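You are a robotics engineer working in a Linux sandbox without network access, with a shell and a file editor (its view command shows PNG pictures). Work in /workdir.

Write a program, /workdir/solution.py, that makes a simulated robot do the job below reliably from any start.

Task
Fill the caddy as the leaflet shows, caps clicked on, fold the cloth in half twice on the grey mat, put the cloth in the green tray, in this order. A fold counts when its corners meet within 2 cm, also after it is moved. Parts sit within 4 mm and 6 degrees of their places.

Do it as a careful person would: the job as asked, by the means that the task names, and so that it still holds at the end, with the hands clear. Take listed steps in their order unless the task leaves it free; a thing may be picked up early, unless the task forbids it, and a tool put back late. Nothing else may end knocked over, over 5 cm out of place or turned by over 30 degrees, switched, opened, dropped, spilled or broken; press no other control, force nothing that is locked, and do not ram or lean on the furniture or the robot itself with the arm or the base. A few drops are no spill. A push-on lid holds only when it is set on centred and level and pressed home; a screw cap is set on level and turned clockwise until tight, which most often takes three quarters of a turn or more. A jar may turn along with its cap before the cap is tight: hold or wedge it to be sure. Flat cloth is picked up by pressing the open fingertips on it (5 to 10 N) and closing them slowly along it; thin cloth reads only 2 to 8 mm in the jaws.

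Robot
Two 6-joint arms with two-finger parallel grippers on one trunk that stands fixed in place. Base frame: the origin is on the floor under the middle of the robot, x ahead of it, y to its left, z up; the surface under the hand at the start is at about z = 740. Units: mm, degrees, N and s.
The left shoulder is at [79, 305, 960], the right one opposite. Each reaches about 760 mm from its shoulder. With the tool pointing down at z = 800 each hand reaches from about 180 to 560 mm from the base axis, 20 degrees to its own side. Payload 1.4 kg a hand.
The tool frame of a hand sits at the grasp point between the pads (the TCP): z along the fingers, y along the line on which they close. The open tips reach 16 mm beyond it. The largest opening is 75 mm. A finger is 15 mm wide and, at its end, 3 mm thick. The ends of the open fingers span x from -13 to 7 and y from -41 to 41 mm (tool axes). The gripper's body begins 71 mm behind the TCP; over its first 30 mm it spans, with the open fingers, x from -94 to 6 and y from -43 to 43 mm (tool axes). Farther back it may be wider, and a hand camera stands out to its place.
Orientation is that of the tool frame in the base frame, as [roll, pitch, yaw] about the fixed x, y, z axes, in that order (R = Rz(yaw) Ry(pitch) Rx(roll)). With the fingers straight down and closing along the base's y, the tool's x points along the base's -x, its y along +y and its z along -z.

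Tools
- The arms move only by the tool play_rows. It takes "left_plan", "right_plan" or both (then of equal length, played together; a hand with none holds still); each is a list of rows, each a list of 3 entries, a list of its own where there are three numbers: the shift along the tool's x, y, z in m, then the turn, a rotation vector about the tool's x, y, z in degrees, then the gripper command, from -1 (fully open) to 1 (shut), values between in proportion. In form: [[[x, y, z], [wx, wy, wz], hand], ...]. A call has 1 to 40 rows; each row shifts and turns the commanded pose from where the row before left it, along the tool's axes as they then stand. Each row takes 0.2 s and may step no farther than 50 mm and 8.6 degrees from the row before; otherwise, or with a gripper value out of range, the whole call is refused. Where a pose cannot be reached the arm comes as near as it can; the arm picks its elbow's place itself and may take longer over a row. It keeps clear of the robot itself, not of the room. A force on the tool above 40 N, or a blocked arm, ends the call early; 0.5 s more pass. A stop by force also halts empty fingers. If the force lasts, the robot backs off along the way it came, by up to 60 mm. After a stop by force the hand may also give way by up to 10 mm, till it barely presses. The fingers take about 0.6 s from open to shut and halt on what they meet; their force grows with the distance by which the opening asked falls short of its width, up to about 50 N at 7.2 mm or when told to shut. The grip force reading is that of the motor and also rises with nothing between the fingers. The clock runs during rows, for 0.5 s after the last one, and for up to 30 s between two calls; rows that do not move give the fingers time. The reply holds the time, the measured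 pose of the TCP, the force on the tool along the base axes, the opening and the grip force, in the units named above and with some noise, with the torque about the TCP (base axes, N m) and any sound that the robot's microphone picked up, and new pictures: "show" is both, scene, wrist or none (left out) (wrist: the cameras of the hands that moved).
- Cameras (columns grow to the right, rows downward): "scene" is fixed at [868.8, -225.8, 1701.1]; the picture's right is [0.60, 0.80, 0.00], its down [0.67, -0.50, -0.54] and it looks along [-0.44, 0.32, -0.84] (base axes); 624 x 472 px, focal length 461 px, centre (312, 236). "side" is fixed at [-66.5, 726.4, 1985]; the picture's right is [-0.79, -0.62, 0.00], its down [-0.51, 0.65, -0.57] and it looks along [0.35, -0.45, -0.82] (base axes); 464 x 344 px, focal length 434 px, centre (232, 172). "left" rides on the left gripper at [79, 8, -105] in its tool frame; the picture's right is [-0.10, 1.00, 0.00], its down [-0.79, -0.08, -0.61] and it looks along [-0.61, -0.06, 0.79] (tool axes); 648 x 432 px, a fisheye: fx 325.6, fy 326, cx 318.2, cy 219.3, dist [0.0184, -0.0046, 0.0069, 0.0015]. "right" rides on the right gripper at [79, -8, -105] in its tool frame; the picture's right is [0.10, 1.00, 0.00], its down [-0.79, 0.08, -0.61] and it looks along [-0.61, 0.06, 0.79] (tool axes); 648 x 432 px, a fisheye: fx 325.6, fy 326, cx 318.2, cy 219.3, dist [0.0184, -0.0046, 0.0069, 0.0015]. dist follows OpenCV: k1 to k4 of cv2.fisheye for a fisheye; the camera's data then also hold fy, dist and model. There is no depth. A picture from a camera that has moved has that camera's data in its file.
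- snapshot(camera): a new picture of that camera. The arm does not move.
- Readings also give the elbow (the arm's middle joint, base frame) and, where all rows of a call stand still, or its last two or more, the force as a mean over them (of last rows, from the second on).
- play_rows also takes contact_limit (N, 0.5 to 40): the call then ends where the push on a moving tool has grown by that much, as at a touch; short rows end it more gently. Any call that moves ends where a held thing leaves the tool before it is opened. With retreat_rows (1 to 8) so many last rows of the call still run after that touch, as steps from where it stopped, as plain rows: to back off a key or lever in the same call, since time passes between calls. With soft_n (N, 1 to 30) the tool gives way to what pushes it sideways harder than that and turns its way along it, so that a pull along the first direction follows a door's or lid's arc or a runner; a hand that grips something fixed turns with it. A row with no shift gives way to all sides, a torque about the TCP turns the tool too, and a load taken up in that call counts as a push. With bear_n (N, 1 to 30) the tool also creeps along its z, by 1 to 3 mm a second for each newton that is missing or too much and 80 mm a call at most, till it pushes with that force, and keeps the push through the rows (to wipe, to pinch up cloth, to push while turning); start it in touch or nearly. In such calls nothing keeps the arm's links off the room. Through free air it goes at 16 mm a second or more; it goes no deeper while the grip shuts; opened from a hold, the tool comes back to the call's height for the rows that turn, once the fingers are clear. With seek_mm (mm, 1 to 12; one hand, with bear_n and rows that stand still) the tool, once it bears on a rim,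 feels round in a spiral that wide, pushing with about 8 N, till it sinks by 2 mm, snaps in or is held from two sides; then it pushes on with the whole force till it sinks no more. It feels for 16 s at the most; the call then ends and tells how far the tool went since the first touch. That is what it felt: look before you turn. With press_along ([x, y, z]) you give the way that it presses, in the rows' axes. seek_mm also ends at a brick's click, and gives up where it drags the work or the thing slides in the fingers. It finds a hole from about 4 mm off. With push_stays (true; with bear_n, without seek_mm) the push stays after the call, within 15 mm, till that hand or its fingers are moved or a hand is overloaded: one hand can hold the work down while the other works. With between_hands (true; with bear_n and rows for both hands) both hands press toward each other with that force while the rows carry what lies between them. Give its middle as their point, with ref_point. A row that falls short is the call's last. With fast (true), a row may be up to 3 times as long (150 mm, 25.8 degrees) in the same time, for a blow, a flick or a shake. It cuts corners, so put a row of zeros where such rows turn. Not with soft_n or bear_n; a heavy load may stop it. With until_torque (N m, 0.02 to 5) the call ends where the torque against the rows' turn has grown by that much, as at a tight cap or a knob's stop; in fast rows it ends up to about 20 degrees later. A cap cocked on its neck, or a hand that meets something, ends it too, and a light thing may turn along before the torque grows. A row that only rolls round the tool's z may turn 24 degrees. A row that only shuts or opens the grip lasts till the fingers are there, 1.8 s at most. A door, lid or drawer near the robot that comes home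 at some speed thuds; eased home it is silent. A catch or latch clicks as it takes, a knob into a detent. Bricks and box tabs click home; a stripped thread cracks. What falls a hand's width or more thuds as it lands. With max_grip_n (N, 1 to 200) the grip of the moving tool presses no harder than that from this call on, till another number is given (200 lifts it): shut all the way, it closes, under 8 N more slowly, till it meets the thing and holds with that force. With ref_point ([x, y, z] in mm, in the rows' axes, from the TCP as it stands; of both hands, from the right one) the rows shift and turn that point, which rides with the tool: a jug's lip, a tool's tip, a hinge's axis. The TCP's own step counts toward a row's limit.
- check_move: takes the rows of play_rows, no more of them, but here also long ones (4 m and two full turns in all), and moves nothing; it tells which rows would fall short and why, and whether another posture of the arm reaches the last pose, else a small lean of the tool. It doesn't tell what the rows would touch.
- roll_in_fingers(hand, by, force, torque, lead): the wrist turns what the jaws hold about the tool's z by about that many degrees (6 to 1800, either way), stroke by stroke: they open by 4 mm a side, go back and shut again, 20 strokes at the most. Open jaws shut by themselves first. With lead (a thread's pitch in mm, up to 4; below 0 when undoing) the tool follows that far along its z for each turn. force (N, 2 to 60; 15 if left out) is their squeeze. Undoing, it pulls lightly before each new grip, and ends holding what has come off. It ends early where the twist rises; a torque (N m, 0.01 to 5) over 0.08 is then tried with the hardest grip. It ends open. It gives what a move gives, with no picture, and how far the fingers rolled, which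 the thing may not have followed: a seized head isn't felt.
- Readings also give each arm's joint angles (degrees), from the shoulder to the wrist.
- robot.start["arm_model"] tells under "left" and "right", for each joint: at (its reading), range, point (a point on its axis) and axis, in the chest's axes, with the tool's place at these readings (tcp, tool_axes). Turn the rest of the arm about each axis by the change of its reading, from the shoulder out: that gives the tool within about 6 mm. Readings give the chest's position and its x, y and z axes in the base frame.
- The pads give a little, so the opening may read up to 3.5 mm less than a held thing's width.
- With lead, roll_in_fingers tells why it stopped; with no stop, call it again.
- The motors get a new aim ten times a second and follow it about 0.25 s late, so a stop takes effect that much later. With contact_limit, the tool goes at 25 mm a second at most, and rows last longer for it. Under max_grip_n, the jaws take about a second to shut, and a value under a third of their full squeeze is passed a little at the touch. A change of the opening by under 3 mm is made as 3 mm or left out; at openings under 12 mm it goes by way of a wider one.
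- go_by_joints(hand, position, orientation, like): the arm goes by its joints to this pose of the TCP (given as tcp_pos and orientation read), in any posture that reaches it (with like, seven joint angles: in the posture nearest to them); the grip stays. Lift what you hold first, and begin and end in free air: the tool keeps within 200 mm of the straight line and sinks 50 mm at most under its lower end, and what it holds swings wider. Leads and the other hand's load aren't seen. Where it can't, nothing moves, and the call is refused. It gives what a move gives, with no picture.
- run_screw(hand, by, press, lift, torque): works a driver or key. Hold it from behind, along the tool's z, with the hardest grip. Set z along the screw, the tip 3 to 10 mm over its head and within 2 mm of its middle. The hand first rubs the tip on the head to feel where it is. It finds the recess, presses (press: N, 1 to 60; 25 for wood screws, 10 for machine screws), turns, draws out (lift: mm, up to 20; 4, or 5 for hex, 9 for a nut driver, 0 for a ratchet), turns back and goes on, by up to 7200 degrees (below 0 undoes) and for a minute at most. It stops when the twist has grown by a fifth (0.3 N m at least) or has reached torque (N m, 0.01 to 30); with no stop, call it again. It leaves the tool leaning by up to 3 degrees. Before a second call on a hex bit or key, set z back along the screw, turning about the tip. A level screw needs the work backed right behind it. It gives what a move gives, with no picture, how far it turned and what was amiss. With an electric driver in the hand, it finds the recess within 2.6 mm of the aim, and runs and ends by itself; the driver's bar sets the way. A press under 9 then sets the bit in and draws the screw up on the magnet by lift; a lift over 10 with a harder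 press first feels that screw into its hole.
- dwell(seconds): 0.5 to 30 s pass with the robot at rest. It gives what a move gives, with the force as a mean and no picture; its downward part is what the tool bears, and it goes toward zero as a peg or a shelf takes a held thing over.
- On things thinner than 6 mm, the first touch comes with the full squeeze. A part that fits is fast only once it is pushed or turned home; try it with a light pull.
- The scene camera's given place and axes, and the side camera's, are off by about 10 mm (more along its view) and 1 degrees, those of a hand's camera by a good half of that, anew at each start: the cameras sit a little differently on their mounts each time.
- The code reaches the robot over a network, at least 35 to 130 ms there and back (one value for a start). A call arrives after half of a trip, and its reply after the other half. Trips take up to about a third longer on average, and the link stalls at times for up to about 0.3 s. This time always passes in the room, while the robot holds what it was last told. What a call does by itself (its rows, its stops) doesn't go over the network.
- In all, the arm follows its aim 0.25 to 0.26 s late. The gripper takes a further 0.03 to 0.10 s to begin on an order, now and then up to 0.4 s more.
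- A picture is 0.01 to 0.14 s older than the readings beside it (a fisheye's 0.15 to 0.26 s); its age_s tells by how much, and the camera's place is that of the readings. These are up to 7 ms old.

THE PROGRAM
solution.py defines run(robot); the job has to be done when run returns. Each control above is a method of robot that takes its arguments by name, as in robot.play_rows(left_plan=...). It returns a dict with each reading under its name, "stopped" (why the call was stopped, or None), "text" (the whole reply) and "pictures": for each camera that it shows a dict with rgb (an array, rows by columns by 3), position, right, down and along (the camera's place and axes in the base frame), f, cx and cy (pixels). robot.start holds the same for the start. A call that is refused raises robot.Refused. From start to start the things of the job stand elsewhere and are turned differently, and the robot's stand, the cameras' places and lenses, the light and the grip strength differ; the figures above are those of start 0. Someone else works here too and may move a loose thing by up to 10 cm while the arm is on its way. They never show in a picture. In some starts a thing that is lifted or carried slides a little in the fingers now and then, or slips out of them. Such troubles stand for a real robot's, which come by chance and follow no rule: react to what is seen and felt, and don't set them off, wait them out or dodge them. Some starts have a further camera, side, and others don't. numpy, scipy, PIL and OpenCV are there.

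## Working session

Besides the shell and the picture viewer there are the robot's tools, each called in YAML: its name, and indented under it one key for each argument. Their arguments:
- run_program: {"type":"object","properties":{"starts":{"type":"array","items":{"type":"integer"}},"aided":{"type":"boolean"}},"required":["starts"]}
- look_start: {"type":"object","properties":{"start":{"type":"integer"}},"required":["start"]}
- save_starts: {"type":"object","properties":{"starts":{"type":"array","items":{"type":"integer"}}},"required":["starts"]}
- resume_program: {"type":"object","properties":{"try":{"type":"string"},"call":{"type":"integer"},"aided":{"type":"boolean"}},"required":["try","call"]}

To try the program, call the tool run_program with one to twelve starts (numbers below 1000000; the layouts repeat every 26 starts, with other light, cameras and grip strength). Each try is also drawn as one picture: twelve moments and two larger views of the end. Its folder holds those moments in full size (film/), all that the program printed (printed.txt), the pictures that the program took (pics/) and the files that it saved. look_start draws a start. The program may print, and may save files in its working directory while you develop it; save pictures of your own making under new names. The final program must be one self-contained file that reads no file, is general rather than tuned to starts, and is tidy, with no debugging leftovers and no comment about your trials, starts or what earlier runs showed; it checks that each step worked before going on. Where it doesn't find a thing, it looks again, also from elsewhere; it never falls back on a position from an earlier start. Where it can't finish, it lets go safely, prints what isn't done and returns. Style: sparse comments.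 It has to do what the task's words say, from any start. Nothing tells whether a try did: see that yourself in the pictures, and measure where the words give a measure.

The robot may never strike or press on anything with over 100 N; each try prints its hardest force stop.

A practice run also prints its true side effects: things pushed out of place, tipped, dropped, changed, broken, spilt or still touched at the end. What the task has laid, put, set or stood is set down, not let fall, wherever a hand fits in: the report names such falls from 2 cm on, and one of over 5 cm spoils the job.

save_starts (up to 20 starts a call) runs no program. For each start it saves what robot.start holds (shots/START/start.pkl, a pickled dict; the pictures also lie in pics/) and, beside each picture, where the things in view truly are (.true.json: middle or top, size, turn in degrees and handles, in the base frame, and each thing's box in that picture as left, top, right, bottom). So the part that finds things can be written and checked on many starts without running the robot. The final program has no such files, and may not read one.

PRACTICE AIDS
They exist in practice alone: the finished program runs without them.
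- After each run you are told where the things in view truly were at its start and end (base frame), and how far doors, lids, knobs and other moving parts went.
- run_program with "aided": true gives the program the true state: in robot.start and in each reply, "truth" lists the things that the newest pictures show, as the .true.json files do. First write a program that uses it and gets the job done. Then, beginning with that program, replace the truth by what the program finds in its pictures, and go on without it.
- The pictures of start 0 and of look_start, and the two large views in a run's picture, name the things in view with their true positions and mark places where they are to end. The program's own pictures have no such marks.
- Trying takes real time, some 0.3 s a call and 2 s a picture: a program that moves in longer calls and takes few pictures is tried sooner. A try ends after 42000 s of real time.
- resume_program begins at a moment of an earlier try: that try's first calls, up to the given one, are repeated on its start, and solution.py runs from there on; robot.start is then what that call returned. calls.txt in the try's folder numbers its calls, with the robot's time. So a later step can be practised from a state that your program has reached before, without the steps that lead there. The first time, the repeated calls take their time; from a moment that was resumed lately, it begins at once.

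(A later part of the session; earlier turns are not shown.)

```bash
cd /workdir && python3 - <<'EOF'
s=open('src/f_things.py').read()
s=s.replace('''def fit(shape, pose, views, spread, reaches=(8, 4, 2), others=(), held=False):
    """Moves a shape onto its edges in the views; returns its pose and the share of its outline that was found."""
    x, spread = np.zeros(6), np.array(spread, float)
    moved = lambda x: Pose(pose.p + x[:3], turn(x[3:]) @ pose.R)
''','''def fit(shape, pose, views, spread, reaches=(8, 4, 2), others=(), held=False, about=None):
    """Moves a shape onto its edges in the views; returns its pose and the share of its outline that was found."""
    x, spread, about = np.zeros(6), np.array(spread, float), pose.p if about is None else about
    moved = lambda x: Pose(about + x[:3], turn(x[3:])) * pose.shifted(-about)
''')
s=s.replace('''    def __init__(self, edges, solids, balls=None):
        self.edges, self.solids, self.balls = edges, solids, balls
''','''    def __init__(self, edges, solids, balls):
        self.edges, self.solids, self.balls = edges, solids, balls
        self.middle = (balls[:, :3].min(0) + balls[:, :3].max(0)) / 2
''')
s=s.replace('''[box(-90, 90, 10, 50, 0, 46), box(-90, 90, -50, 10, 0, DECK)])''','''[box(-90, 90, 10, 50, 0, 46), box(-90, 90, -50, 10, 0, DECK)],
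    np.array([[x, y, 20., 20.] for x in np.linspace(-75, 75, 7) for y in (-34, 0, 34)]))''')
s=s.replace('''for yaw in (0, 90, 180, 270)])''','''for yaw in (0, 90, 180, 270)], np.array([[0, 0, 15., 15.]]))''')
s=s.replace('''        self.pose = None

    def solids''','''        self.pose = self.base = None

    def middle(self):
        return (self.pose * Pose(self.shape.middle)).p

    def solids''')
open('src/f_things.py','w').write(s)
EOF
cat > src/i_plan.py <<'EOF'
PAD = np.array([.75, 0, 9])
SPINS = Pose(np.zeros(3), rot(2, np.arange(0, 360, 10)))
HALF_TURNS = Pose(np.zeros(3), rot(2, np.array([0, 180])))
CORNERS = np.array([[-5.5, 0, 16, 0], [7, 0, 16, 0], [-62, 0, -38, 0], [-88, 0, -49, 0], [79, 0, -105, 18]])


def stack(poses):
    return Pose([pose.p for pose in poses], [pose.R for pose in poses])


class Holds:
    """Poses of a thing in the tool's frame, with the width between the jaws and how poor each hold is."""

    def __init__(self, pose, width, cost):
        self.pose, self.width, self.cost = pose, np.array(width, float), np.array(cost, float)

    def __getitem__(self, index):
        return Holds(self.pose[index], self.width[index], self.cost[index])

    def across(self):
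        return np.abs(self.pose.R[..., 1, 2]) < .5


def holds_on(shape, stations, ends=()):
    """Holds across a thing at stations (x, y, z, width, cost), and by its two ends."""
    rows = [(*station, depth, 0, swing) for station in stations for depth in (7, 10, 13) for swing in range(0, 360, 6)]
    rows += [(*station, depth, 90, swing) for station in ends for depth in (9, 13) for swing in (0, 3, 7)]
    rows = np.array(rows, float)
    width, cost, depth, roll, swing = rows[:, 3:].T
    R = rot(1, swing) @ rot(0, roll)
    pose = Pose(PAD + np.outer(depth - PAD[2], UP) - (R @ rows[:, :3, None])[..., 0], R)
    body = hand_balls('left', OPEN)
    free = gap(shape.solids, carry_balls(pose.inv(), body[body[:, 3] > 0])) > 8
    return Holds(pose, width, cost + np.interp(depth, [7, 10, 13], [0, 1, 5]))[free]


HOLDS = {MARKER: holds_on(MARKER, [(0, 0, 46, 18, 1), (0, 0, 60, 18, 0), (0, 0, 96, 17.3, 2), (0, 0, 105, 14, 4)]),
         CAP: holds_on(CAP, [(0, 0, 11, 20, 2), (0, 0, 20, 20, 0), (0, 0, 29, 20, .5)], [(0, 0, 20, 39.5, 1)]),
         BOTTLE: holds_on(BOTTLE, [(0, 0, 48, 36.5, 0), (0, 0, 66, 36.5, 0), (0, 0, 95, 22, 5)]),
         ERASER: holds_on(ERASER, [(x, 0, 22, 44.5, abs(x) / 20) for x in (-45, -30, -15, 0, 15, 30, 45)]),
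         CADDY: holds_on(CADDY, [(x, 30, 36, 40, abs(x) / 20) for x in (-44, 0, 44)])}
RESTS = {MARKER: [lying(-64, 0, 9, 0)], CAP: [lying(-20, 0, 10, 0), Pose()], BOTTLE: [Pose()], ERASER: [Pose()]}
SKEWS = {CAP: [(yaw, 0) for yaw in (-15, 15, -28, 28)], MARKER: [(-12, 0), (12, 0)], BOTTLE: [], CADDY: [(0, -10), (0, 10), (0, -18), (0, 18)],
         ERASER: [(yaw, lean) for yaw in (0, -15, 15) for lean in (0, -10, 10, -18, 18)][1:]}


class Seat:
    """Where a thing belongs: poses relative to a base, how poor each is, and how deep the thing is sunk."""

    def __init__(self, base, places, depth, costs=0.):
        self.base, self.places, self.depth, self.costs = base, stack(places), depth, costs

    def frame(self):
        return self.base.pose if self.base else Pose()

    def poses(self):
        return self.frame() * self.places


class Stance:
    """Where a hand takes or leaves a thing, and the way by which the empty hand comes or goes."""

    def __init__(self, arm, holds, opening, tool, way):
        self.arm, self.hold, self.width, self.opening, self.tool, self.way = arm, holds.pose, float(holds.width), opening, tool, way


class Options:
    """The costs of an arm having a thing at each of some poses, for each of some holds.

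    A skew (yaw, lean) sets the jaws at a slant; they straighten the thing as they close."""

    def __init__(self, arm, shape, poses, holds, solids, spare, lift, skew=(0, 0)):
        self.arm, self.holds, self.spare = arm, holds, spare + .5 * np.hypot(*skew)
        twins = {ERASER: HALF_TURNS, CADDY: HALF_TURNS[:1]}.get(shape, SPINS)
        pads = (poses[:, None] * twins[None] * (holds.pose.inv() * Pose(PAD))[:, None, None])[...]
        slant = rot(2, skew[0]) @ turn(skew[1] * poses.R[:, :, 0])
        self.tools = Pose(pads.p - .2 * abs(skew[1]) * UP, slant[:, None] @ pads.R) * Pose(-PAD)
        low = carry_balls(self.tools, CORNERS)
        index = np.nonzero((self.tools.R[..., 2, 2] < .1) & ((low[..., 2] - low[..., 3]).min(-1) > TABLE - 2))
        cost, tools = np.full(self.tools.R.shape[:3], np.inf), self.tools[index]
        balls = carry_balls(poses, shape.balls)
        above = (balls[..., 2] + balls[..., 3]).max(-1)[index[1]] - tools.p[:, 2]
        ways = np.where(above[:, None] < 25, (above[:, None] + 42) * UP, (50 + 35 * tools.R[:, 2:, 2] ** 2) * -tools.R[..., 2])
        reach = np.min([slack(arm.joints(tools.shifted(shift))) for shift in (0, lift * UP, ways)], 0)
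        clear = np.where(reach > 1.5, 14., -1)
        for shift in (0 * ways, ways / 2, 0 * ways + lift * UP, ways, ways / 4, 0 * ways + lift / 2 * UP):
            for width in np.unique(holds.width):
                left = np.nonzero((clear > 1.5) & (holds.width[index[0]] == width))[0]
                balls = arm.balls(np.nan_to_num(arm.joints(tools[left].shifted(shift[left]))), width + self.spare)
                balls[..., 3] += 4 * (balls[..., 3] > 0)
                clear[left] = np.minimum(clear[left], gap(solids, balls, 14.))
        if any(skew):
            clear[gap(solids[2:], carry_balls(tools * holds.pose[index[0]], shape.balls), 1.) < -2] = -1
        cost[index] = np.where(clear > 1.5, 30 / np.maximum(clear, 1) + 15 / (np.clip(reach, 0, 25) + 1), np.inf)
        self.ways = np.zeros(cost.shape + (3,))
        self.ways[index] = ways
        self.cost, self.spin = cost.min(2) + .5 * np.hypot(*skew), cost.argmin(2)

    def stance(self, hold, pose):
        index = hold, pose, self.spin[hold, pose]
        return Stance(self.arm, self.holds[hold], self.holds.width[hold] + self.spare, self.tools[index], self.ways[index])


class Planner(Survey):
    """Chooses how to take hold of things and where to put them down."""

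    def surroundings(self, arm, skip):
        """What a hand must keep off at close quarters; the fingertips may graze the table."""
        return [box(-2000, 2000, -2000, 2000, 0, TABLE - 4), box(-MAT_HALF, MAT_HALF, -MAT_HALF, MAT_HALF, -50, -4).at(self.mat)
                ] + self.obstacles(arm, skip)[1:]

    def options(self, arm, thing, poses, holds, spare=13, lift=35, skew=(0, 0)):
        return Options(arm, thing.shape, poses, holds, self.surroundings(arm, [thing]), spare, lift, skew)

    def takes(self, thing):
        """Ways to take a thing where it is; slanted ones only where square ones are poor."""
        holds, poses = HOLDS[thing.shape], stack([thing.pose])
        found = [self.options(arm, thing, poses, holds) for arm in self.arms]
        if min((options.cost[:, 0] + holds.cost).min() for options in found) > 15:
            found += [self.options(arm, thing, poses, holds, skew=skew) for arm in self.arms for skew in SKEWS[thing.shape]]
        return [options for options in found if np.isfinite(options.cost).any()]

    def leaves(self, arm, thing, seat, holds):
        options = self.options(arm, thing, seat.poses(), holds, 5, seat.depth + 10)
        options.cost = np.where(holds.across()[:, None], options.cost + seat.costs, np.inf)
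        return options

    def clearings(self, thing, seat):
        """Places on the bare table to put a thing down, with the cost of bringing it to its seat from there."""
        draw = lambda low, high: self.chance.uniform(low, high, 1500)
        rests = stack(RESTS[thing.shape])[self.chance.integers(len(RESTS[thing.shape]), size=1500)]
        poses = self.mat * Pose(np.c_[draw(-190, 120), draw(MAT_HALF + 25, 490), draw(-2, -2)], rot(2, draw(0, 360))) * rests
        balls = carry_balls(poses, thing.shape.balls)
        edge = carry_balls(self.mat.inv() * poses, thing.shape.balls)
        room = gap(self.fixtures[1:] + self.scenery([thing]), balls, 40.)
        room[((edge[..., 1] - edge[..., 3]).min(1) < MAT_HALF + 8) | (edge[..., 0].min(1) < -200)] = 0
        best = np.argsort(-room, kind='stable')[:36]
        poses, onward, holds = poses[best], np.full(36, np.inf), HOLDS[thing.shape]
        for arm in self.arms:
            cost = self.leaves(arm, thing, seat, holds).cost.min(1) + holds.cost + 6 * (arm is self.right)
            few = self.some(cost)
            onward = np.r_[[onward], self.options(arm, thing, poses, holds[few]).cost + cost[few, None]].min(0)
        return Seat(None, [poses[k] for k in range(36)], 20, np.where(room[best] > 10, onward, np.inf))

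    def some(self, cost, count=50):
        return np.argsort(cost + self.chance.uniform(0, 5, len(cost)))[:min(np.isfinite(cost).sum(), count)]

    def choose(self, thing, takes, seat):
        """The cost and stance of the best take from which the thing can go straight to the seat."""
        best, holds = (np.inf, None), HOLDS[thing.shape]
        for arm in self.arms:
            mine = [options for options in takes if options.arm is arm]
            if mine:
                first = np.array([options.cost[:, 0] for options in mine]) + holds.cost + 6 * (arm is self.right)
                few = self.some(first.min(0), 50 if len(seat.places.p) > 30 else 400)
                last = self.leaves(arm, thing, seat, holds[few]) if seat.base else self.options(arm, thing, seat.poses(), holds[few])
                cost = first.min(0)[few] + (last.cost if seat.base else last.cost + seat.costs).min(1)
                if cost.min() < best[0]:
                    hold = few[cost.argmin()]
                    best = cost.min(), mine[first[:, hold].argmin()].stance(hold, 0)
        return best
EOF
python3 - <<'EOF'
s=open('/workdir/src/i_plan.py').read()
# one path for seats and clearings
s=s.replace("""        options = self.options(arm, thing, seat.poses(), holds, 5, seat.depth + 10)
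        options.cost = np.where(holds.across()[:, None], options.cost + seat.costs, np.inf)
        return options
""","""        options = self.options(arm, thing, seat.poses(), holds, 5, max(seat.depth + 10, 30))
        options.cost = np.where(holds.across()[:, None] | (seat.base is None), options.cost + seat.costs, np.inf)
        return options
""")
s=s.replace("""                last = self.leaves(arm, thing, seat, holds[few]) if seat.base else self.options(arm, thing, seat.poses(), holds[few])
                cost = first.min(0)[few] + (last.cost if seat.base else last.cost + seat.costs).min(1)
""","""                cost = first.min(0)[few] + self.leaves(arm, thing, seat, holds[few]).cost.min(1)
""")
s=s.replace("for k in range(36)], 20, np","for k in range(36)], 0, np")
s+='''
    def plan(self, thing, seat):
        """How to take a thing, and where to bring it: to its seat, or to where it can be taken better."""
        takes = self.takes(thing)
        cost, stance = self.choose(thing, takes, seat)
        if cost > 32 and takes and thing.shape in RESTS:
            clearing = self.clearings(thing, seat)
            detour = self.choose(thing, takes, clearing)
            if detour[0] < cost:
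                (cost, stance), seat = detour, clearing
        self.plan_cost = cost  # dev
        if stance is None:
            raise Stuck(f'no hand can bring the {thing.name} to its place')
        return stance, seat

    def seat(self, thing):
        if thing.shape is MARKER:
            return Seat(self.caddy, [Pose([*HOLES[thing.colour][:2], FLOOR])], HOLES[thing.colour][2] - FLOOR)
        if thing.shape is CAP:
            return Seat(self.markers[INKS.index(thing.colour)], [Pose(CAP_SEAT * UP)], MARKER_LENGTH - CAP_SEAT)
        if thing.shape is BOTTLE:
            return Seat(self.caddy, [Pose(RING)], DECK - FLOOR)
        leans, heights = np.array([(lean, height) for lean in (0, 6, 11, 16, 22) for height in (0, 4, 8)]).T
        return Seat(self.caddy, [Pose(POCKET + (height + 22 * np.sin(np.radians(lean))) * UP, rot(0, lean))
                                 for lean, height in zip(leans, heights)], DECK - FLOOR, leans / 6 + heights / 4)
'''
open('/workdir/src/i_plan.py','w').write(s)
s=open('/workdir/tp.py').read()
s=s[:s.index("class G_")]+'''if __name__=='__main__':
  for s in map(int,sys.argv[2:]):
    b=fake(s,int(sys.argv[1]));C=b.caddy.pose;out=[];t0=time.time()
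    far=lambda th:-norm((C*Pose(HOLES[th.colour])).p-SHOULDER['left'])
    for th in sorted(b.markers,key=far)+sorted(b.caps,key=far)+[b.eraser,b.bottle]:
        o=th.name[:2]+th.name.split()[-1][0].upper();g=b.seat(th)
        try:
            for k in range(3):
                t,seat=b.plan(th,g);L=b.leaves(t.arm,th,seat,Holds(one(t.hold),[t.width],[0]));l=L.stance(0,L.cost.argmin())
                o+=' %.0f/t%.0f%s'%(b.plan_cost,np.degrees(np.arccos(-l.tool.R[2,2])),'R'*(l.arm.side=='right'));th.pose=l.tool*t.hold
                if seat is g:break
        except Stuck: o+=' FAIL'
        out.append(o);th.pose=g.poses()[0]
    print(s,'%.0fs'%(time.time()-t0),' | '.join(out),flush=True)
'''
open('/workdir/tp.py','w').write(s)
EOF
python3 build.py; (python3 tp.py 0 1 2 3 11 12 13 > tmp/p0.txt & python3 tp.py 1 14 17 18 20 22 23 > tmp/p1.txt; wait; cat tmp/p0.txt tmp/p1.txt)
```

```text
1 21s blM 19/t90 | blM 14/t84 | reM 12/t90 | grM 11/t90 | blC 23/t12 11/t90 | blC 21/t12 10/t90 | reC 24/t42R 7/t54 | grC 12/t54 | erE 30/t43 | boB 5/t48
2 8s blM 10/t84 | blM 10/t84 | reM 11/t84 | grM 11/t84 | blC 12/t60 | blC 13/t90 | reC 13/t90 | grC 11/t84 | erE FAIL | boB 8/t48
3 11s blM 21/t0 11/t66 | blM 10/t84 | reM 13/t84 | grM 14/t90 | blC 14/t78 | blC 10/t90 | reC 11/t60 | grC 10/t84 | erE 27/t55 | boB 5/t42
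11 16s blM 11/t84 | grM 11/t84 | blM 11/t84 | reM 11/t78 | blC 16/t60 | grC 15/t78 | blC 10/t84 | reC 22/t0 10/t78 | erE FAIL | boB 5/t60
12 7s grM 14/t90 | reM 13/t84 | blM 13/t84 | blM 13/t84 | grC FAIL | reC 12/t60 | blC 14/t78 | blC 12/t60 | erE 14/t21 | boB 5/t54
13 24s blM 10/t84 | blM 11/t84 | reM 11/t78 | grM 11/t84 | blC 12/t72 | blC 20/t0 10/t84 | reC 36/t30 11/t78 | grC FAIL | erE 15/t26 | boB 5/t48
14 8s grM 11/t90 | reM 11/t78 | blM 11/t78 | blM 18/t72 | grC 12/t90 | reC 11/t78 | blC 12/t42 | blC 12/t84 | erE 27/t32 | boB 5/t60
17 9s grM 11/t84 | blM 10/t84 | reM 11/t78 | blM 11/t78 | grC 10/t72 | blC 17/t90 | reC FAIL | blC 10/t84 | erE 15/t32 | boB 5/t60
18 7s grM 11/t90 | reM 11/t90 | blM 12/t90 | blM 11/t90 | grC 17/t66 | reC 10/t84 | blC 11/t60 | blC 10/t90 | erE 32/t55 | boB 6/t66
20 10s grM 12/t90 | reM 11/t78 | blM 12/t78 | blM 12/t78 | grC 30/t72 | reC 11/t78 | blC 16/t42 | blC 12/t84 | erE 13/t11 | boB 5/t48
22 14s grM 11/t84 | reM 11/t84 | blM 11/t84 | blM 11/t84 | grC 13/t90 | reC FAIL | blC 21/t0 12/t72 | blC 12/t84 | erE 14/t21 | boB 5/t48
23 9s grM 15/t90 | reM 12/t78 | blM 12/t84 | blM 16/t72 | grC 11/t90 | reC FAIL | blC 10/t84 | blC 12/t84 | erE 25/t21 | boB 5/t60
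```

```bash
cd /workdir && cat > src/j_hands.py <<'EOF'
SIGHT = unit([-.3, 0, .95])
SQUEEZE = {MARKER: 30, CAP: 30, BOTTLE: 20, ERASER: 25, CADDY: 40}
ON_TABLE, IN_HAND, IN_CADDY = [6, 6, 1, .4, .4, 6], [3, .7, 3, 1, 6, 1], [1.5, 1.5, 1.5, 1.5, 1.5, 1]


class Hands(Planner):
    """Finds, takes and puts down rigid things."""

    def gaze(self, spot, distance=220., skip=(), along_=None, arms=None):
        """A picture of a spot: from above, or at a slant along a given direction."""
        draw = lambda low, high: self.chance.uniform(low, high, 4000)
        for arm in arms or self.arms:
            R = aim(draw(-130, 130), draw(-40, 60), draw(-40, 40))
            rays, far = R @ SIGHT, draw(.85, 1.7)
            eyes = spot - (distance * far)[:, None] * rays
            q = arm.joints(Pose(eyes - R @ arm.mount.p, R))
            angle = 5 * (1 + rays[:, 2]) if along_ is None else 8 * np.abs(np.abs(rays @ along_) - .75)
            cost = norm((q - arm.q) * EFFORT) / 70 + 2 * far + angle
            good = np.nonzero((slack(q) > 5) & (rays[:, 2] < -.45) & (q[:, 1] > -30))[0]
            good = good[np.argsort(cost[good])][:250]
            if len(good):
                self.park(self.other(arm))
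                good = good[gap(self.obstacles(arm) + self.other(arm).solids(), arm.balls(q[good], OPEN, arm.load())) > 22]
                sights = spot - rays[good, None] * np.arange(25., 300, 5)[:, None]
                cost[good] += 4 * (gap(self.scenery(skip), np.dstack([sights, np.zeros(sights.shape[:2])])) < 15)
            if len(good):
                self.travel(arm, q[good[cost[good].argmin()]])
                if not arm.held:
                    arm.grip = -1.
                return self.look(arm)
        raise Stuck('no camera can be brought to look there')

    def shift(self, thing, pose):
        """Moves a thing, with all that sits in it."""
        for other in self.things:
            if other.base is thing:
                self.shift(other, pose * thing.pose.inv() * other.pose)
        thing.pose = pose

    def blockers(self, thing, view):
        held = view.arm.held
        return self.scenery([thing]) + ([solid.at(view.tool * view.arm.hold) for solid in held.shape.solids] if held else [])

    def refit(self, thing, view, reaches=(14, 8, 4, 2), least=.5):
        """Corrects the pose of a thing from a picture; tells whether it was seen there."""
        spread = IN_CADDY if thing.base else ON_TABLE
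        pose, score = fit(thing.shape, thing.pose, [view], spread, reaches, self.blockers(thing, view), about=thing.middle())
        self.note('refit', thing, pose, score)  # dev
        if score > least:
            self.shift(thing, pose)
        return score > least

    def find(self, thing):
        """Looks at a thing where it was last seen; failing that, ever wider around."""
        if thing.pose:
            view = self.gaze(thing.middle(), 200., [thing], thing.pose.R[:, 2] if thing.shape is CAP else None)
            if self.refit(thing, view, least=.6):
                return view
            if self.locate(thing, self.tour(view.arm, thing.middle(), 4, 90)) and self.refit(thing, view := self.gaze(thing.middle(), 200., [thing])):
                return view
        for arm, y in ((self.left, 330), (self.left, 100), (self.right, -100)):
            if self.locate(thing, self.tour(arm, self.on_mat(0, y), 8, 200)) and self.refit(thing, view := self.gaze(thing.middle(), 200., [thing])):
                return view
        raise Stuck(f'the {thing.name} was not found')

    def face_cap(self, cap, view):
        """Turns a cap's pose so that it starts at the open end, which looks dark."""
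        eye = cap.pose.inv().carry(view.pose.p[None])[0]
        end = CAP_LENGTH * (eye[2] > CAP_LENGTH / 2)
        level = lambda points: sample(view.colour, view.pixels(cap.pose.carry(np.array(points, float)))).max(1)
        centre, ring = level(circle(0, 0, end, 2.5, 8)).mean(), np.median(level(circle(0, 0, end, 9.2)))
        side = level([[*(10 * unit(eye[:2])), z] for z in (12, 20, 28)]).mean()
        log('   cap end %.2f ring %.2f side %.2f' % (centre, ring, side)); self.crop(view, cap.middle(), 'end')  # dev
        if (centre < .35 * side) == (end > 0):
            cap.pose = cap.pose * Pose(CAP_LENGTH * UP, rot(1, 180))

    def relax(self, arm):
        self.play({arm: np.linspace(arm.order, arm.q, 4)[1:]})
        arm.lead[:] = 0

    def take(self, thing, stance):
        arm, planned = stance.arm, thing.pose
        self.park(self.other(arm))
        arm.grip = jaw(stance.opening)
        self.travel(arm, arm.joints(stance.tool.shifted(stance.way)))
        view = self.look(arm)
        self.crop(view, thing.middle(), 'pre')  # dev
        if not self.refit(thing, view) or norm((thing.pose * planned.inv() * stance.tool).p - stance.tool.p) > 8:
            raise Stuck(f'the {thing.name} has moved')
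        tool, way = thing.pose * planned.inv() * stance.tool, unit(stance.way)
        tool = Pose(tool.p, rot(2, bearing((tool.R @ stance.tool.R.T)[:, 0])) @ stance.tool.R)
        self.glide(arm, tool.shifted(22 * way))
        self.settle(arm, (tool * Pose(PAD)).p + 22 * way, PAD, 1.5)
        self.glide(arm, tool, 8)
        self.settle(arm, (tool * Pose(PAD)).p, PAD, 1., 2)
        self.grip([arm], 0, 1, max_grip_n=SQUEEZE[thing.shape])
        arm.held, arm.hold, thing.base = thing, stance.hold, None
        log('   gripped', arm.opening, 'of', stance.width, 'miss', (tool.inv() * arm.tool()).p)  # dev
        if not -5 < arm.opening - stance.width < 5:
            self.let_go(arm, stance.way, stance.opening)
            raise Stuck(f'the {thing.name} was missed')
        self.glide(arm, arm.tool().shifted(35 * UP), 10)

    def check_hold(self, arm, view):
        """Measures how the thing lies in the fingers, where it may have slid or turned."""
        thing = arm.held
        if arm.opening < 9:
            raise Slipped(thing.name)
        measure = lambda hold: fit(thing.shape, hold, [view], IN_HAND, (12, 6, 3, 2), held=True, about=PAD)
        hold, score = measure(arm.hold)
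        if score < .7:
            tries = [Pose(PAD, rot(1, swing)) * arm.hold.shifted(-PAD + slide * arm.hold.R[:, 0 if thing.shape is ERASER else 2])
                     for swing in (0, -12, 12, -25, 25) for slide in (0, -7, 7, -14, 14)]
            hold, score = max(map(measure, tries), key=lambda found: found[1])
        log('   hold %.2f' % score, (hold * arm.hold.inv() * Pose(PAD)).p - PAD, turn_of(hold.R @ arm.hold.R.T), arm.opening)  # dev
        if score > .4:
            arm.hold = hold

    def let_go(self, arm, way, opening):
        thing = arm.held
        self.grip([arm], opening, 3)
        thing.pose, arm.held = arm.tool() * arm.hold, None
        self.glide(arm, arm.tool().shifted(way), 12)

    def put(self, arm, seat):
        """Brings the held thing to a seat and lets go of it there."""
        thing = arm.held
        options = self.leaves(arm, thing, seat, Holds(stack([arm.hold]), [arm.opening + 1], [0]))
        if np.isinf(options.cost.min()):
            raise Stuck(f'the {thing.name} cannot be put down as it is held')
        stance = options.stance(0, options.cost.argmin())
        place, entry = seat.frame().inv() * stance.tool * arm.hold, seat.depth + 5
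        aimed = lambda up: (seat.frame() * place).shifted(up * UP)
        log('   put', self.desc(stance), 'cost %.0f' % options.cost.min())  # dev
        self.travel(arm, arm.joints(aimed(max(entry + 7, 30)) * arm.hold.inv()))
        for k in range(5):
            view = self.look(arm)
            self.crop(view, aimed(entry).p, 'put')  # dev
            self.check_hold(arm, view)
            if seat.base and not self.refit(seat.base, view, (10, 5, 3, 2), .4):
                raise Stuck(f'the {seat.base.name} has moved')
            now = arm.tool() * arm.hold
            miss, skew = aimed(entry).p - now.p, norm(turn_of(now.R.T @ aimed(0).R))
            log('   miss', miss, 'skew %.1f' % skew)  # dev
            if norm(miss[:2]) < .7 and abs(miss[2]) < 3 and skew < 2:
                break
            if skew > 1.2 or norm(miss) > 12:
                self.glide(arm, aimed(entry + 2) * arm.hold.inv(), 10)
            self.settle(arm, aimed(entry).p, arm.hold.p, .5)
        sunk = lambda: (arm.tool() * arm.hold).p[2] - aimed(0).p[2]
        self.nudge(arm, -min(15, entry) * UP, arm.hold.p, 4, False)
        log('   entered', (arm.tool() * arm.hold).p - aimed(0).p)  # dev
        if sunk() > 2:
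            self.glide(arm, (arm.tool() * arm.hold).shifted(-sunk() * UP) * arm.hold.inv(), 5, False)
        log('   seated', (arm.tool() * arm.hold).p - aimed(0).p)  # dev
        self.crop(self.look(arm), aimed(entry).p, 'seated')  # dev
        self.relax(arm)
        self.let_go(arm, stance.way, stance.opening + 1)
        thing.pose, thing.base = seat.frame() * (seat.places[0] if seat.base else place), seat.base
EOF
python3 - <<'EOF'
s=open('/workdir/src/c_arm.py').read()
s=s.replace('''def joint_axes''','''class Slipped(Stuck):
    """A thing that has left the fingers."""


def joint_axes''')
open('/workdir/src/c_arm.py','w').write(s)
s=open('/workdir/src/h_survey.py').read()
s=s.replace('''            self.locate(thing, self.views[self.right if thing is self.tray else self.left])
''','''            self.locate(thing, self.views[self.right if thing is self.tray else self.left])
        for marker in self.markers:
            if marker.pose:
                level = flat(*marker.pose.p[:2], TABLE, bearing(marker.pose.R[:, 2]))
                self.fixtures += [box(start, end, -24, 24, 0, 10).at(level) for start, end in RACK_BARS]
''')
open('/workdir/src/h_survey.py','w').write(s)
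s=open('/workdir/src/f_things.py').read()
s=s.replace("MARKER_LENGTH, CAP_LENGTH, CAP_SEAT = 128., 40., 100.\n","MARKER_LENGTH, CAP_LENGTH, CAP_SEAT = 128., 40., 100.\nRACK_BARS = (16, 27), (75, 88)\n")
open('/workdir/src/f_things.py','w').write(s)
EOF
cat > dev/dbg.py <<'EOF'
TRUE_NAME = {'caddy': 'marker caddy', 'eraser': 'board eraser', 'bottle': 'board spray bottle'}
TRUE_MID = {id(CADDY): 23, id(ERASER): 15.5, id(BOTTLE): 58, id(MARKER): 64, id(CAP): 20, id(TRAY): 4}
def _true(self, thing):
    T = self.robot.truth; t = T.get(TRUE_NAME.get(thing.name, thing.name.replace(' cap', ' marker cap'))); m = T.get('grey mat')
    if t is None or m is None: return None
    return (self.mat * flat(m['top'][0], m['top'][1], MAT).inv()).carry(np.array([t.get('centre') or t['top']], float))[0], t
def _note(self, tag, thing, pose, score=0):
    t = _true(self, thing); c = (pose * Pose(TRUE_MID[id(thing.shape)] * UP)).p
    log('   ', tag, thing.name, '%.2f' % score, 'moved', c - (thing.pose * Pose(TRUE_MID[id(thing.shape)] * UP)).p, *(('err', c - t[0], 'tilt', t[1].get('tilt')) if t else ()))
def _crop(self, view, spot, tag):
    cv2.imwrite('c_%03d_%s.jpg' % (self.robot.n, tag), view.rgb[..., ::-1])
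def _desc(self, st):
    q = st.arm.joints(st.tool); return '%s tilt %.0f q5 %.0f q6 %.0f' % (st.arm.side, np.degrees(np.arccos(-st.tool.R[2, 2])), q[4], q[5])
def _shot(self, tag, cam='scene'):
    r = self.robot.snapshot(camera=cam); cv2.imwrite('s_%03d_%s.png' % (self.robot.n, tag), r['pictures'][cam]['rgb'][..., ::-1])
Motion.note, Motion.crop, Motion.desc, Motion.shot, Motion.true = _note, _crop, _desc, _shot, _true
EOF
cat > dev/cd1.py <<'EOF'
def run(robot):
    robot = Rec(robot); b = restore(Hands, robot)
    try:
        b.furnish(); b.shot('start'); far = lambda th: -norm((b.caddy.pose * Pose(HOLES[th.colour])).p - SHOULDER['left'])
        for th in sorted(b.markers, key=far)[:2]:
            for k in range(3):
                log(th.name, robot.n); b.find(th); g = b.seat(th); st, seat = b.plan(th, g); log('   take', b.desc(st), 'cost %.0f' % b.plan_cost, seat is g)
                b.take(th, st); b.put(st.arm, seat)
                if seat is g: break
            b.refit(th, b.gaze(th.middle(), 200., [th]))
        checkpoint(b, 'two')
    except Exception: print(traceback.format_exc()[-700:])
EOF
python3 build.py dbg cd1 && echo 011 > tmp/from && python3 mock.py 011_start3 77 1500
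```

```text
Traceback (most recent call last):
  File "/workdir/solution.py", line 1566, in run
    log(th.name, robot.n); b.find(th); g = b.seat(th); st, seat = b.plan(th, g); log('   take', b.desc(st), 'cost %.0f' % b.plan_cost, seat is g)
                           ~~~~~~^^^^
  File "/workdir/solution.py", line 1387, in find
    raise Stuck(f'the {thing.name} was not found')
<run_path>.Stuck: the black marker was not found

restored /workdir/runs/011_start3/ck_77_cal_149.5.pkl -8.73252477684666
black marker 78
    refit black marker 0.28 moved [-0.9  1.4  0.1] err [-0.7  2.4  0.3] tilt 90
```

resume_program:
  try: "011_start3"
  call: 77
  aided: true

```text
start 3: the program ran to its end; ended at 279 s after 70 calls; force stops 0; side effects: wb blue marker is still touched; picture: runs/043_start3/film.png
truly, at the start (base frame, mm): marker caddy middle [557.0, 248.0, 763.0], turned -171.0 degrees; black marker middle [373.0, 397.0, 755.0], turned -90.0 degrees; blue marker middle [373.0, 485.0, 755.0], turned -90.0 degrees; red marker middle [373.0, 355.0, 755.0], turned -90.0 degrees; green marker middle [373.0, 441.0, 755.0], turned -90.0 degrees; board eraser middle [669.0, 444.0, 755.0], turned 115.0 degrees; board spray bottle middle [512.0, 400.0, 798.0], turned -144.0 degrees; black marker cap middle [531.0, 483.0, 750.0], turned 92.0 degrees; blue marker cap middle [363.0, 272.0, 750.0], turned -70.0 degrees; red marker cap middle [464.0, 522.0, 750.0], turned -166.0 degrees; green marker cap middle [273.0, 469.0, 750.0], turned 80.0 degrees; cloth middle [473.0, -29.0, 744.0], its own corners [[293.0, 92.0, 743.0], [351.0, -208.0, 743.0], [652.0, -145.0, 743.0], [598.0, 139.0, 743.0]], 99% lying open; grey mat top [484.0, -5.0, 742.0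], turned -90.0 degrees; tray top [680.0, -327.0, 744.0], turned -90.0 degrees
truly, at the end (base frame, mm): marker caddy middle [557.0, 248.0, 763.0], turned -171.0 degrees; black marker middle [626.0, 143.0, 751.0], turned 119.0 degrees; blue marker middle [581.0, 220.0, 862.0], turned -137.0 degrees; red marker middle [373.0, 355.0, 755.0], turned -90.0 degrees; green marker middle [373.0, 441.0, 755.0], turned -90.0 degrees; board eraser middle [669.0, 444.0, 755.0], turned 115.0 degrees; board spray bottle middle [512.0, 400.0, 798.0], turned -144.0 degrees; blue marker cap middle [363.0, 272.0, 750.0], turned -70.0 degrees; red marker cap middle [464.0, 522.0, 750.0], turned -166.0 degrees; green marker cap middle [273.0, 469.0, 750.0], turned 80.0 degrees; cloth middle [473.0, -29.0, 744.0], its own corners [[293.0, 92.0, 743.0], [351.0, -208.0, 743.0], [652.0, -145.0, 743.0], [598.0, 139.0, 743.0]], 99% lying open; grey mat top [484.0, -5.0, 742.0], turned -90.0 degrees; tray top [680.0, -327.0, 744.0], turned -90.0 degrees; leaflet middle [841.0, 159.0, 873.0], turned -94.0 degrees
Traceback (most recent call last):
  File "solution.py", line 1567, in run
    b.take(th, st); b.put(st.arm, seat)
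                    ~~~~~^^^^^^^^^^^^^^
  File "solution.py", line 1464, in put
    raise Stuck(f'the {seat.base.name} has moved')
<run_path>.Stuck: the caddy has moved
```

```bash
cd /workdir && cat runs/043_start3/out.txt; grep -v "None \[\]" runs/043_start3/text.txt | cut -c1-250 | head; ls runs/043_start3/*.jpg | tr '\n' ' '
```

```text
restored /workdir/runs/011_start3/ck_77_cal_149.5.pkl -8.73252477684666
black marker 78
    refit black marker 0.88 moved [ 1.8 -0.3 -0.2] err [ 1.9  0.6 -0. ] tilt 90
   take left tilt 0 q5 0 q6 15 cost 21 False
    refit black marker 0.81 moved [-0.6  0.4  0.8] err [1.3 1.  0.8] tilt 90
   gripped 17.1 of 18.0 miss [-0.3 -0.6  0.7]
   put left tilt 0 q5 0 q6 73 cost 16
   hold 0.90 [-0.2  0.3 -1.7] [0.1 0.5 0.4] 17.1
   miss [ -1.1  -0.1 -26.8] skew 0.5
   hold 0.89 [ 0.1  0.  -0.2] [ 0.1 -0.  -0.1] 17.1
   miss [-0.6 -0.5 -1.1] skew 0.4
   hold 0.90 [-0.  -0.   0.1] [ 0.1 -0.  -0. ] 17.1
   miss [1.  0.2 0.1] skew 0.7
   hold 0.90 [ 0.1  0.  -0.2] [0.1 0.1 0. ] 17.1
   miss [-0.2 -0.5 -0.3] skew 0.7
   entered [0.8 0.8 2.2]
   seated [0.5 1.3 2. ]
black marker 108
    refit black marker 0.94 moved [-3.4  1.1  0.7] err [ 0.6 -0.8  0.7] tilt 90
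   take left tilt 24 q5 20 q6 54 cost 10 True
    refit black marker 0.91 moved [-0.5 -0.1  0.1] err [ 0.1 -0.9  0.8] tilt 90
   gripped 17.1 of 18.0 miss [ 0.8  0.4 -0.2]
   put left tilt 66 q5 59 q6 -48 cost 4
   hold 0.91 [-1.4  0.3  0.2] [-0.1  0.8  0.3] 17.1
    refit caddy 0.54 moved [-1.3 -0.6  1.2] err [-0.8  0.1  1.1] tilt 0
   miss [-2.6  0.3 -9. ] skew 1.8
   hold 0.91 [ 0.   0.  -0.1] [0. 0. 0.] 17.1
    refit caddy 0.76 moved [ 1.3  0.3 -0.3] err [0.5 0.3 0.8] tilt 0
   miss [ 0.3  0.5 -1.2] skew 0.4
   entered [ 3.6 -1.4 42.5]
   seated [12.6  1.2 40.5]
    refit black marker 0.77 moved [-2.   2.1 -0.5] err [-0.7 87.  57.1] tilt 90
blue marker 135
    refit blue marker 0.87 moved [-0.1 -0.5  0.8] err [-0.1  0.6  1. ] tilt 90
   take left tilt 6 q5 3 q6 22 cost 11 True
    refit blue marker 0.84 moved [0.4 0.3 0. ] err [0.2 0.9 1. ] tilt 90
   gripped 13.4 of 14.0 miss [-0.   1.1  1.1]
   put left tilt 83 q5 -57 q6 10 cost 3
   hold 0.90 [ 0.   0.2 -1. ] [ 0.1  1.9 -0.5] 13.4
    refit caddy 0.00 moved [0. 0. 0.] err [0.5 0.3 0.8] tilt 0
78 snapshot {'camera': 'scene'} None None ['taken']
runs/043_start3/c_082_pre.jpg runs/043_start3/c_088_put.jpg runs/043_start3/c_094_put.jpg runs/043_start3/c_099_put.jpg runs/043_start3/c_102_put.jpg runs/043_start3/c_105_seated.jpg runs/043_start3/c_112_pre.jpg runs/043_start3/c_121_put.jpg runs/043_start3/c_127_put.jpg runs/043_start3/c_130_seated.jpg runs/043_start3/c_139_pre.jpg runs/043_start3/c_147_put.jpg 
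```

```bash
cd /workdir && python3 show.py 2 0.9 - runs/043_start3/c_121_put.jpg runs/043_start3/c_127_put.jpg runs/043_start3/c_130_seated.jpg runs/043_start3/c_147_put.jpg
```

```text
(no output)
```

View /workdir/tmp/a.png

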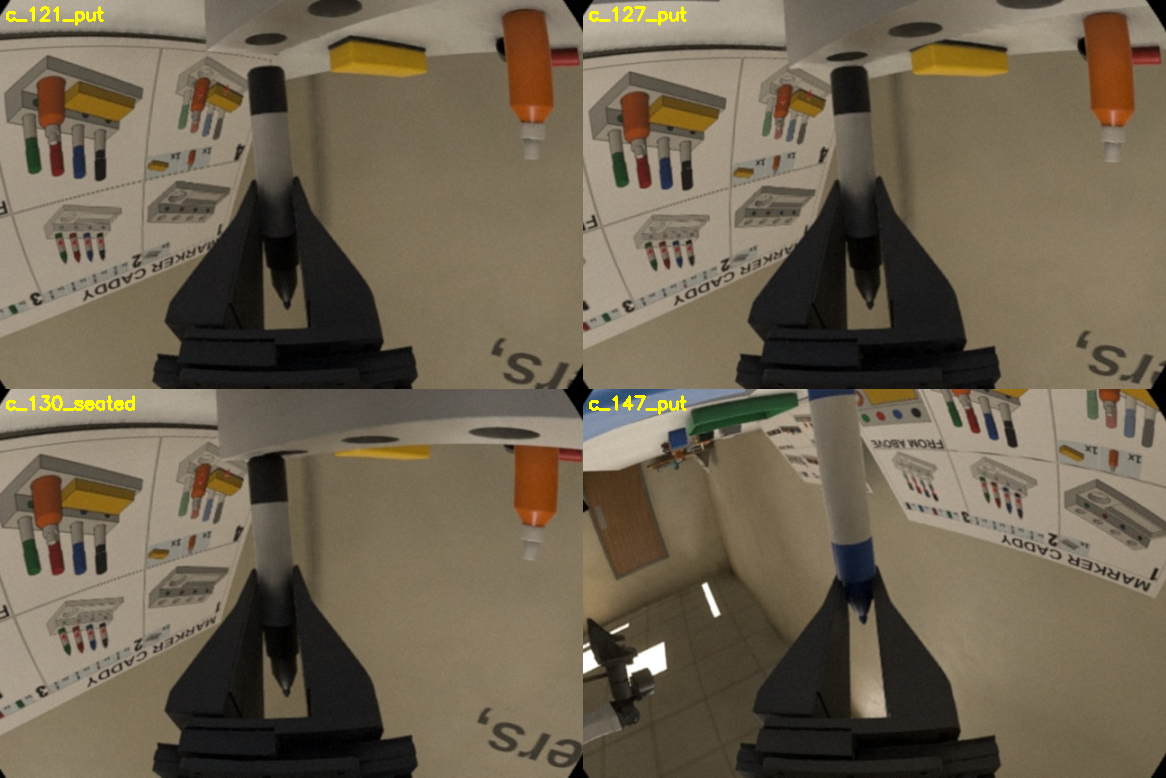

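```bash
cd /workdir && python3 - <<'EOF'
s=open('src/j_hands.py').read()
s=s.replace("def gaze(self, spot, distance=220., skip=(), along_=None, arms=None):","def gaze(self, spot, distance=220., skip=(), along_=None, arms=None, near=None):")
s=s.replace("cost = norm((q - arm.q) * EFFORT) / 70 + 2 * far + angle","cost = (norm((q - arm.q) * EFFORT) / 70 if near is None else norm((q - near) * EFFORT) / 15) + 2 * far + angle")
s=s.replace("draw(-130, 130), draw(-40, 60), draw(-40, 40))\n            rays","draw(-130, 130), draw(-40, 65), draw(-40, 40))\n            rays")
s=s[:s.index("    def put(self")]+'''    def align(self, arm, base, target, within):
        """Brings the held thing to a pose that is given relative to a base, watching both."""
        for _ in range(5):
            view = self.look(arm)
            self.crop(view, (base.pose * target).p, 'put')  # dev
            self.check_hold(arm, view)
            if view.sees((base.pose * target).carry(np.array([[0, 0, -12.]])))[0] and not self.refit(base, view, (8, 4, 2), .35):
                raise Stuck(f'the {base.name} has moved')
            now, goal = arm.tool() * arm.hold, base.pose * target
            miss, skew = goal.p - now.p, norm(turn_of(now.R.T @ goal.R))
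            log('   miss', miss, 'skew %.1f' % skew)  # dev
            if norm(miss[:2]) < 2 * within and abs(miss[2]) < 4 and skew < 2:
                return self.settle(arm, goal.p, arm.hold.p, within)
            if skew > 1.5 or norm(miss) > 15:
                self.glide(arm, goal.shifted(2 * UP) * arm.hold.inv(), 10)
            self.settle(arm, goal.p, arm.hold.p, within)

    def slant(self, arm, entry):
        """The side to which a marker can best be tipped over its hole, so that one edge of its tail dips in."""
        sides = rot(2, np.arange(0, 360, 30))[..., 0]
        tools = Pose(entry.p, turn(TIPPED * np.cross(UP, sides)) @ entry.R) * arm.hold.inv()
        q = np.array([arm.joints(tools.shifted(shift)) for shift in (12 * UP - 4 * sides, 3 * sides - 10 * UP)])
        room = gap(self.surroundings(arm, []), arm.balls(np.nan_to_num(q), arm.opening), 12.).min(0)
        return sides[np.argmax(np.minimum(room, 2 * slack(q).min(0)) - 12 * tools.R[:, 2, 2])]

    def put(self, arm, seat):
        """Brings the held thing to a seat and lets go of it there."""
        thing, base = arm.held, seat.base
        for attempt in range(5):
            options = self.leaves(arm, thing, seat, Holds(stack([arm.hold]), [arm.opening + 1], [0]))
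            if np.isinf(options.cost.min()):
                raise Stuck(f'the {thing.name} cannot be put down as it is held')
            stance = options.stance(0, options.cost.argmin())
            log('   put', self.desc(stance), 'cost %.0f' % options.cost.min())  # dev
            place, raised = seat.frame().inv() * stance.tool * arm.hold, (seat.depth + 6) * UP
            side = self.slant(arm, (base.pose * place).shifted(seat.depth * UP)) if base and thing.shape is MARKER else 0 * UP
            entry = seat.frame().inv() * Pose((seat.frame() * place).p + raised - 3.5 * side, turn(TIPPED * np.cross(UP, side)) @ (seat.frame() * place).R)
            hover = lambda: arm.joints((seat.frame() * entry).shifted((4 if base else 20) * UP) * arm.hold.inv())
            if base and attempt == 0:
                view = self.gaze((base.pose * entry).p, 170., [base], arms=[arm], near=hover())
                self.crop(view, base.middle(), 'base')  # dev
                self.check_hold(arm, view)
                if not self.refit(base, view):
                    raise Stuck(f'the {base.name} has moved')
            self.travel(arm, hover())
            if base:
                self.align(arm, base, entry, .8)
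            goal = seat.frame() * place
            above = lambda: (arm.tool() * arm.hold).p[2] - goal.p[2]
            if side.any():
                for shift in (-8 * UP, 7 * side - 3 * UP, -5 * UP):
                    self.push(arm, shift, arm.hold.p)
                    log('   dip', side, (arm.tool() * arm.hold).p - goal.p)  # dev
            elif base:
                self.nudge(arm, -14 * UP, arm.hold.p, 4, False)
            log('   entered', (arm.tool() * arm.hold).p - goal.p)  # dev
            if not base or above() < seat.depth - 3.5 or above() < 3:
                break
            self.crop(self.look(arm), goal.p, 'blocked')  # dev
            self.relax(arm)
            self.nudge(arm, 12 * UP, arm.hold.p, 2)
        else:
            raise Stuck(f'the {thing.name} does not go in')
        if side.any():
            self.glide(arm, Pose((arm.tool() * arm.hold).p - 1.5 * side - 4 * UP, goal.R) * arm.hold.inv(), 5, False)
            log('   straight', (arm.tool() * arm.hold).p - goal.p)  # dev
        if above() > 1.5:
            self.glide(arm, Pose((arm.tool() * arm.hold).p - (above() + 1) * UP if base else goal.p, goal.R) * arm.hold.inv(), 5, False)
        log('   seated', (arm.tool() * arm.hold).p - goal.p)  # dev
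        self.crop(self.look(arm), goal.p, 'seated')  # dev
        self.relax(arm)
        self.let_go(arm, stance.way, stance.opening + 1)
        thing.pose, thing.base = (base.pose * seat.places[0] if base else goal), base

    def push(self, arm, shift, point, rows=3):
        """Adds a shift to what the strong joints are told, whatever holds the tool back."""
        change = np.r_[np.linalg.solve(arm.levers(point)[:, :3], shift), 0, 0, 0]
        lead = np.where(np.abs(change) > .025, np.sign(change), arm.lead)
        start, arm.lead = arm.order + STICTION * (lead - arm.lead), lead
        self.play({arm: start + np.outer(np.arange(1, rows + 1) / rows, change)})
'''
s=s.replace("ON_TABLE, IN_HAND","TIPPED = 12.\nON_TABLE, IN_HAND")
open('src/j_hands.py','w').write(s)
EOF
sed -i 's/\[:2\]:/[:4]:/' dev/cd1.py; python3 build.py dbg cd1
```

```text
(no output)
```

resume_program:
  try: "011_start3"
  call: 77
  aided: true

```text
start 3: the program ran to its end; ended at 417 s after 136 calls; force stops 0; side effects: none; picture: runs/044_start3/film.png
truly, at the start (base frame, mm): marker caddy middle [557.0, 248.0, 763.0], turned -171.0 degrees; black marker middle [373.0, 397.0, 755.0], turned -90.0 degrees; blue marker middle [373.0, 485.0, 755.0], turned -90.0 degrees; red marker middle [373.0, 355.0, 755.0], turned -90.0 degrees; green marker middle [373.0, 441.0, 755.0], turned -90.0 degrees; board eraser middle [669.0, 444.0, 755.0], turned 115.0 degrees; board spray bottle middle [512.0, 400.0, 798.0], turned -144.0 degrees; black marker cap middle [531.0, 483.0, 750.0], turned 92.0 degrees; blue marker cap middle [363.0, 272.0, 750.0], turned -70.0 degrees; red marker cap middle [464.0, 522.0, 750.0], turned -166.0 degrees; green marker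 cap middle [273.0, 469.0, 750.0], turned 80.0 degrees; cloth middle [473.0, -29.0, 744.0], its own corners [[293.0, 92.0, 743.0], [351.0, -208.0, 743.0], [652.0, -145.0, 743.0], [598.0, 139.0, 743.0]], 99% lying open; grey mat top [484.0, -5.0, 742.0], turned -90.0 degrees; tray top [680.0, -327.0, 744.0], turned -90.0 degrees
truly, at the end (base frame, mm): marker caddy middle [557.0, 248.0, 763.0], turned -171.0 degrees; black marker middle [627.0, 228.0, 810.0], turned -13.0 degrees; blue marker middle [583.0, 223.0, 810.0], turned -137.0 degrees; red marker middle [540.0, 216.0, 810.0], turned -166.0 degrees; green marker middle [496.0, 209.0, 810.0], turned -135.0 degrees; board eraser middle [669.0, 444.0, 755.0], turned 115.0 degrees; board spray bottle middle [512.0, 400.0, 798.0], turned -144.0 degrees; black marker cap middle [531.0, 483.0, 750.0], turned 92.0 degrees; blue marker cap middle [363.0, 272.0, 750.0], turned -70.0 degrees; red marker cap middle [464.0, 522.0, 750.0], turned -166.0 degrees; green marker cap middle [273.0, 469.0, 750.0], turned 80.0 degrees; cloth middle [473.0, -29.0, 744.0], its own corners [[293.0, 92.0, 743.0], [351.0, -208.0, 743.0], [652.0, -145.0, 743.0], [598.0, 139.0, 743.0]], 99% lying open; grey mat top [484.0, -5.0, 742.0], turned -90.0 degrees; tray top [680.0, -327.0, 744.0], turned -90.0 degrees; leaflet middle [841.0, 159.0, 873.0], turned -94.0 degrees
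```

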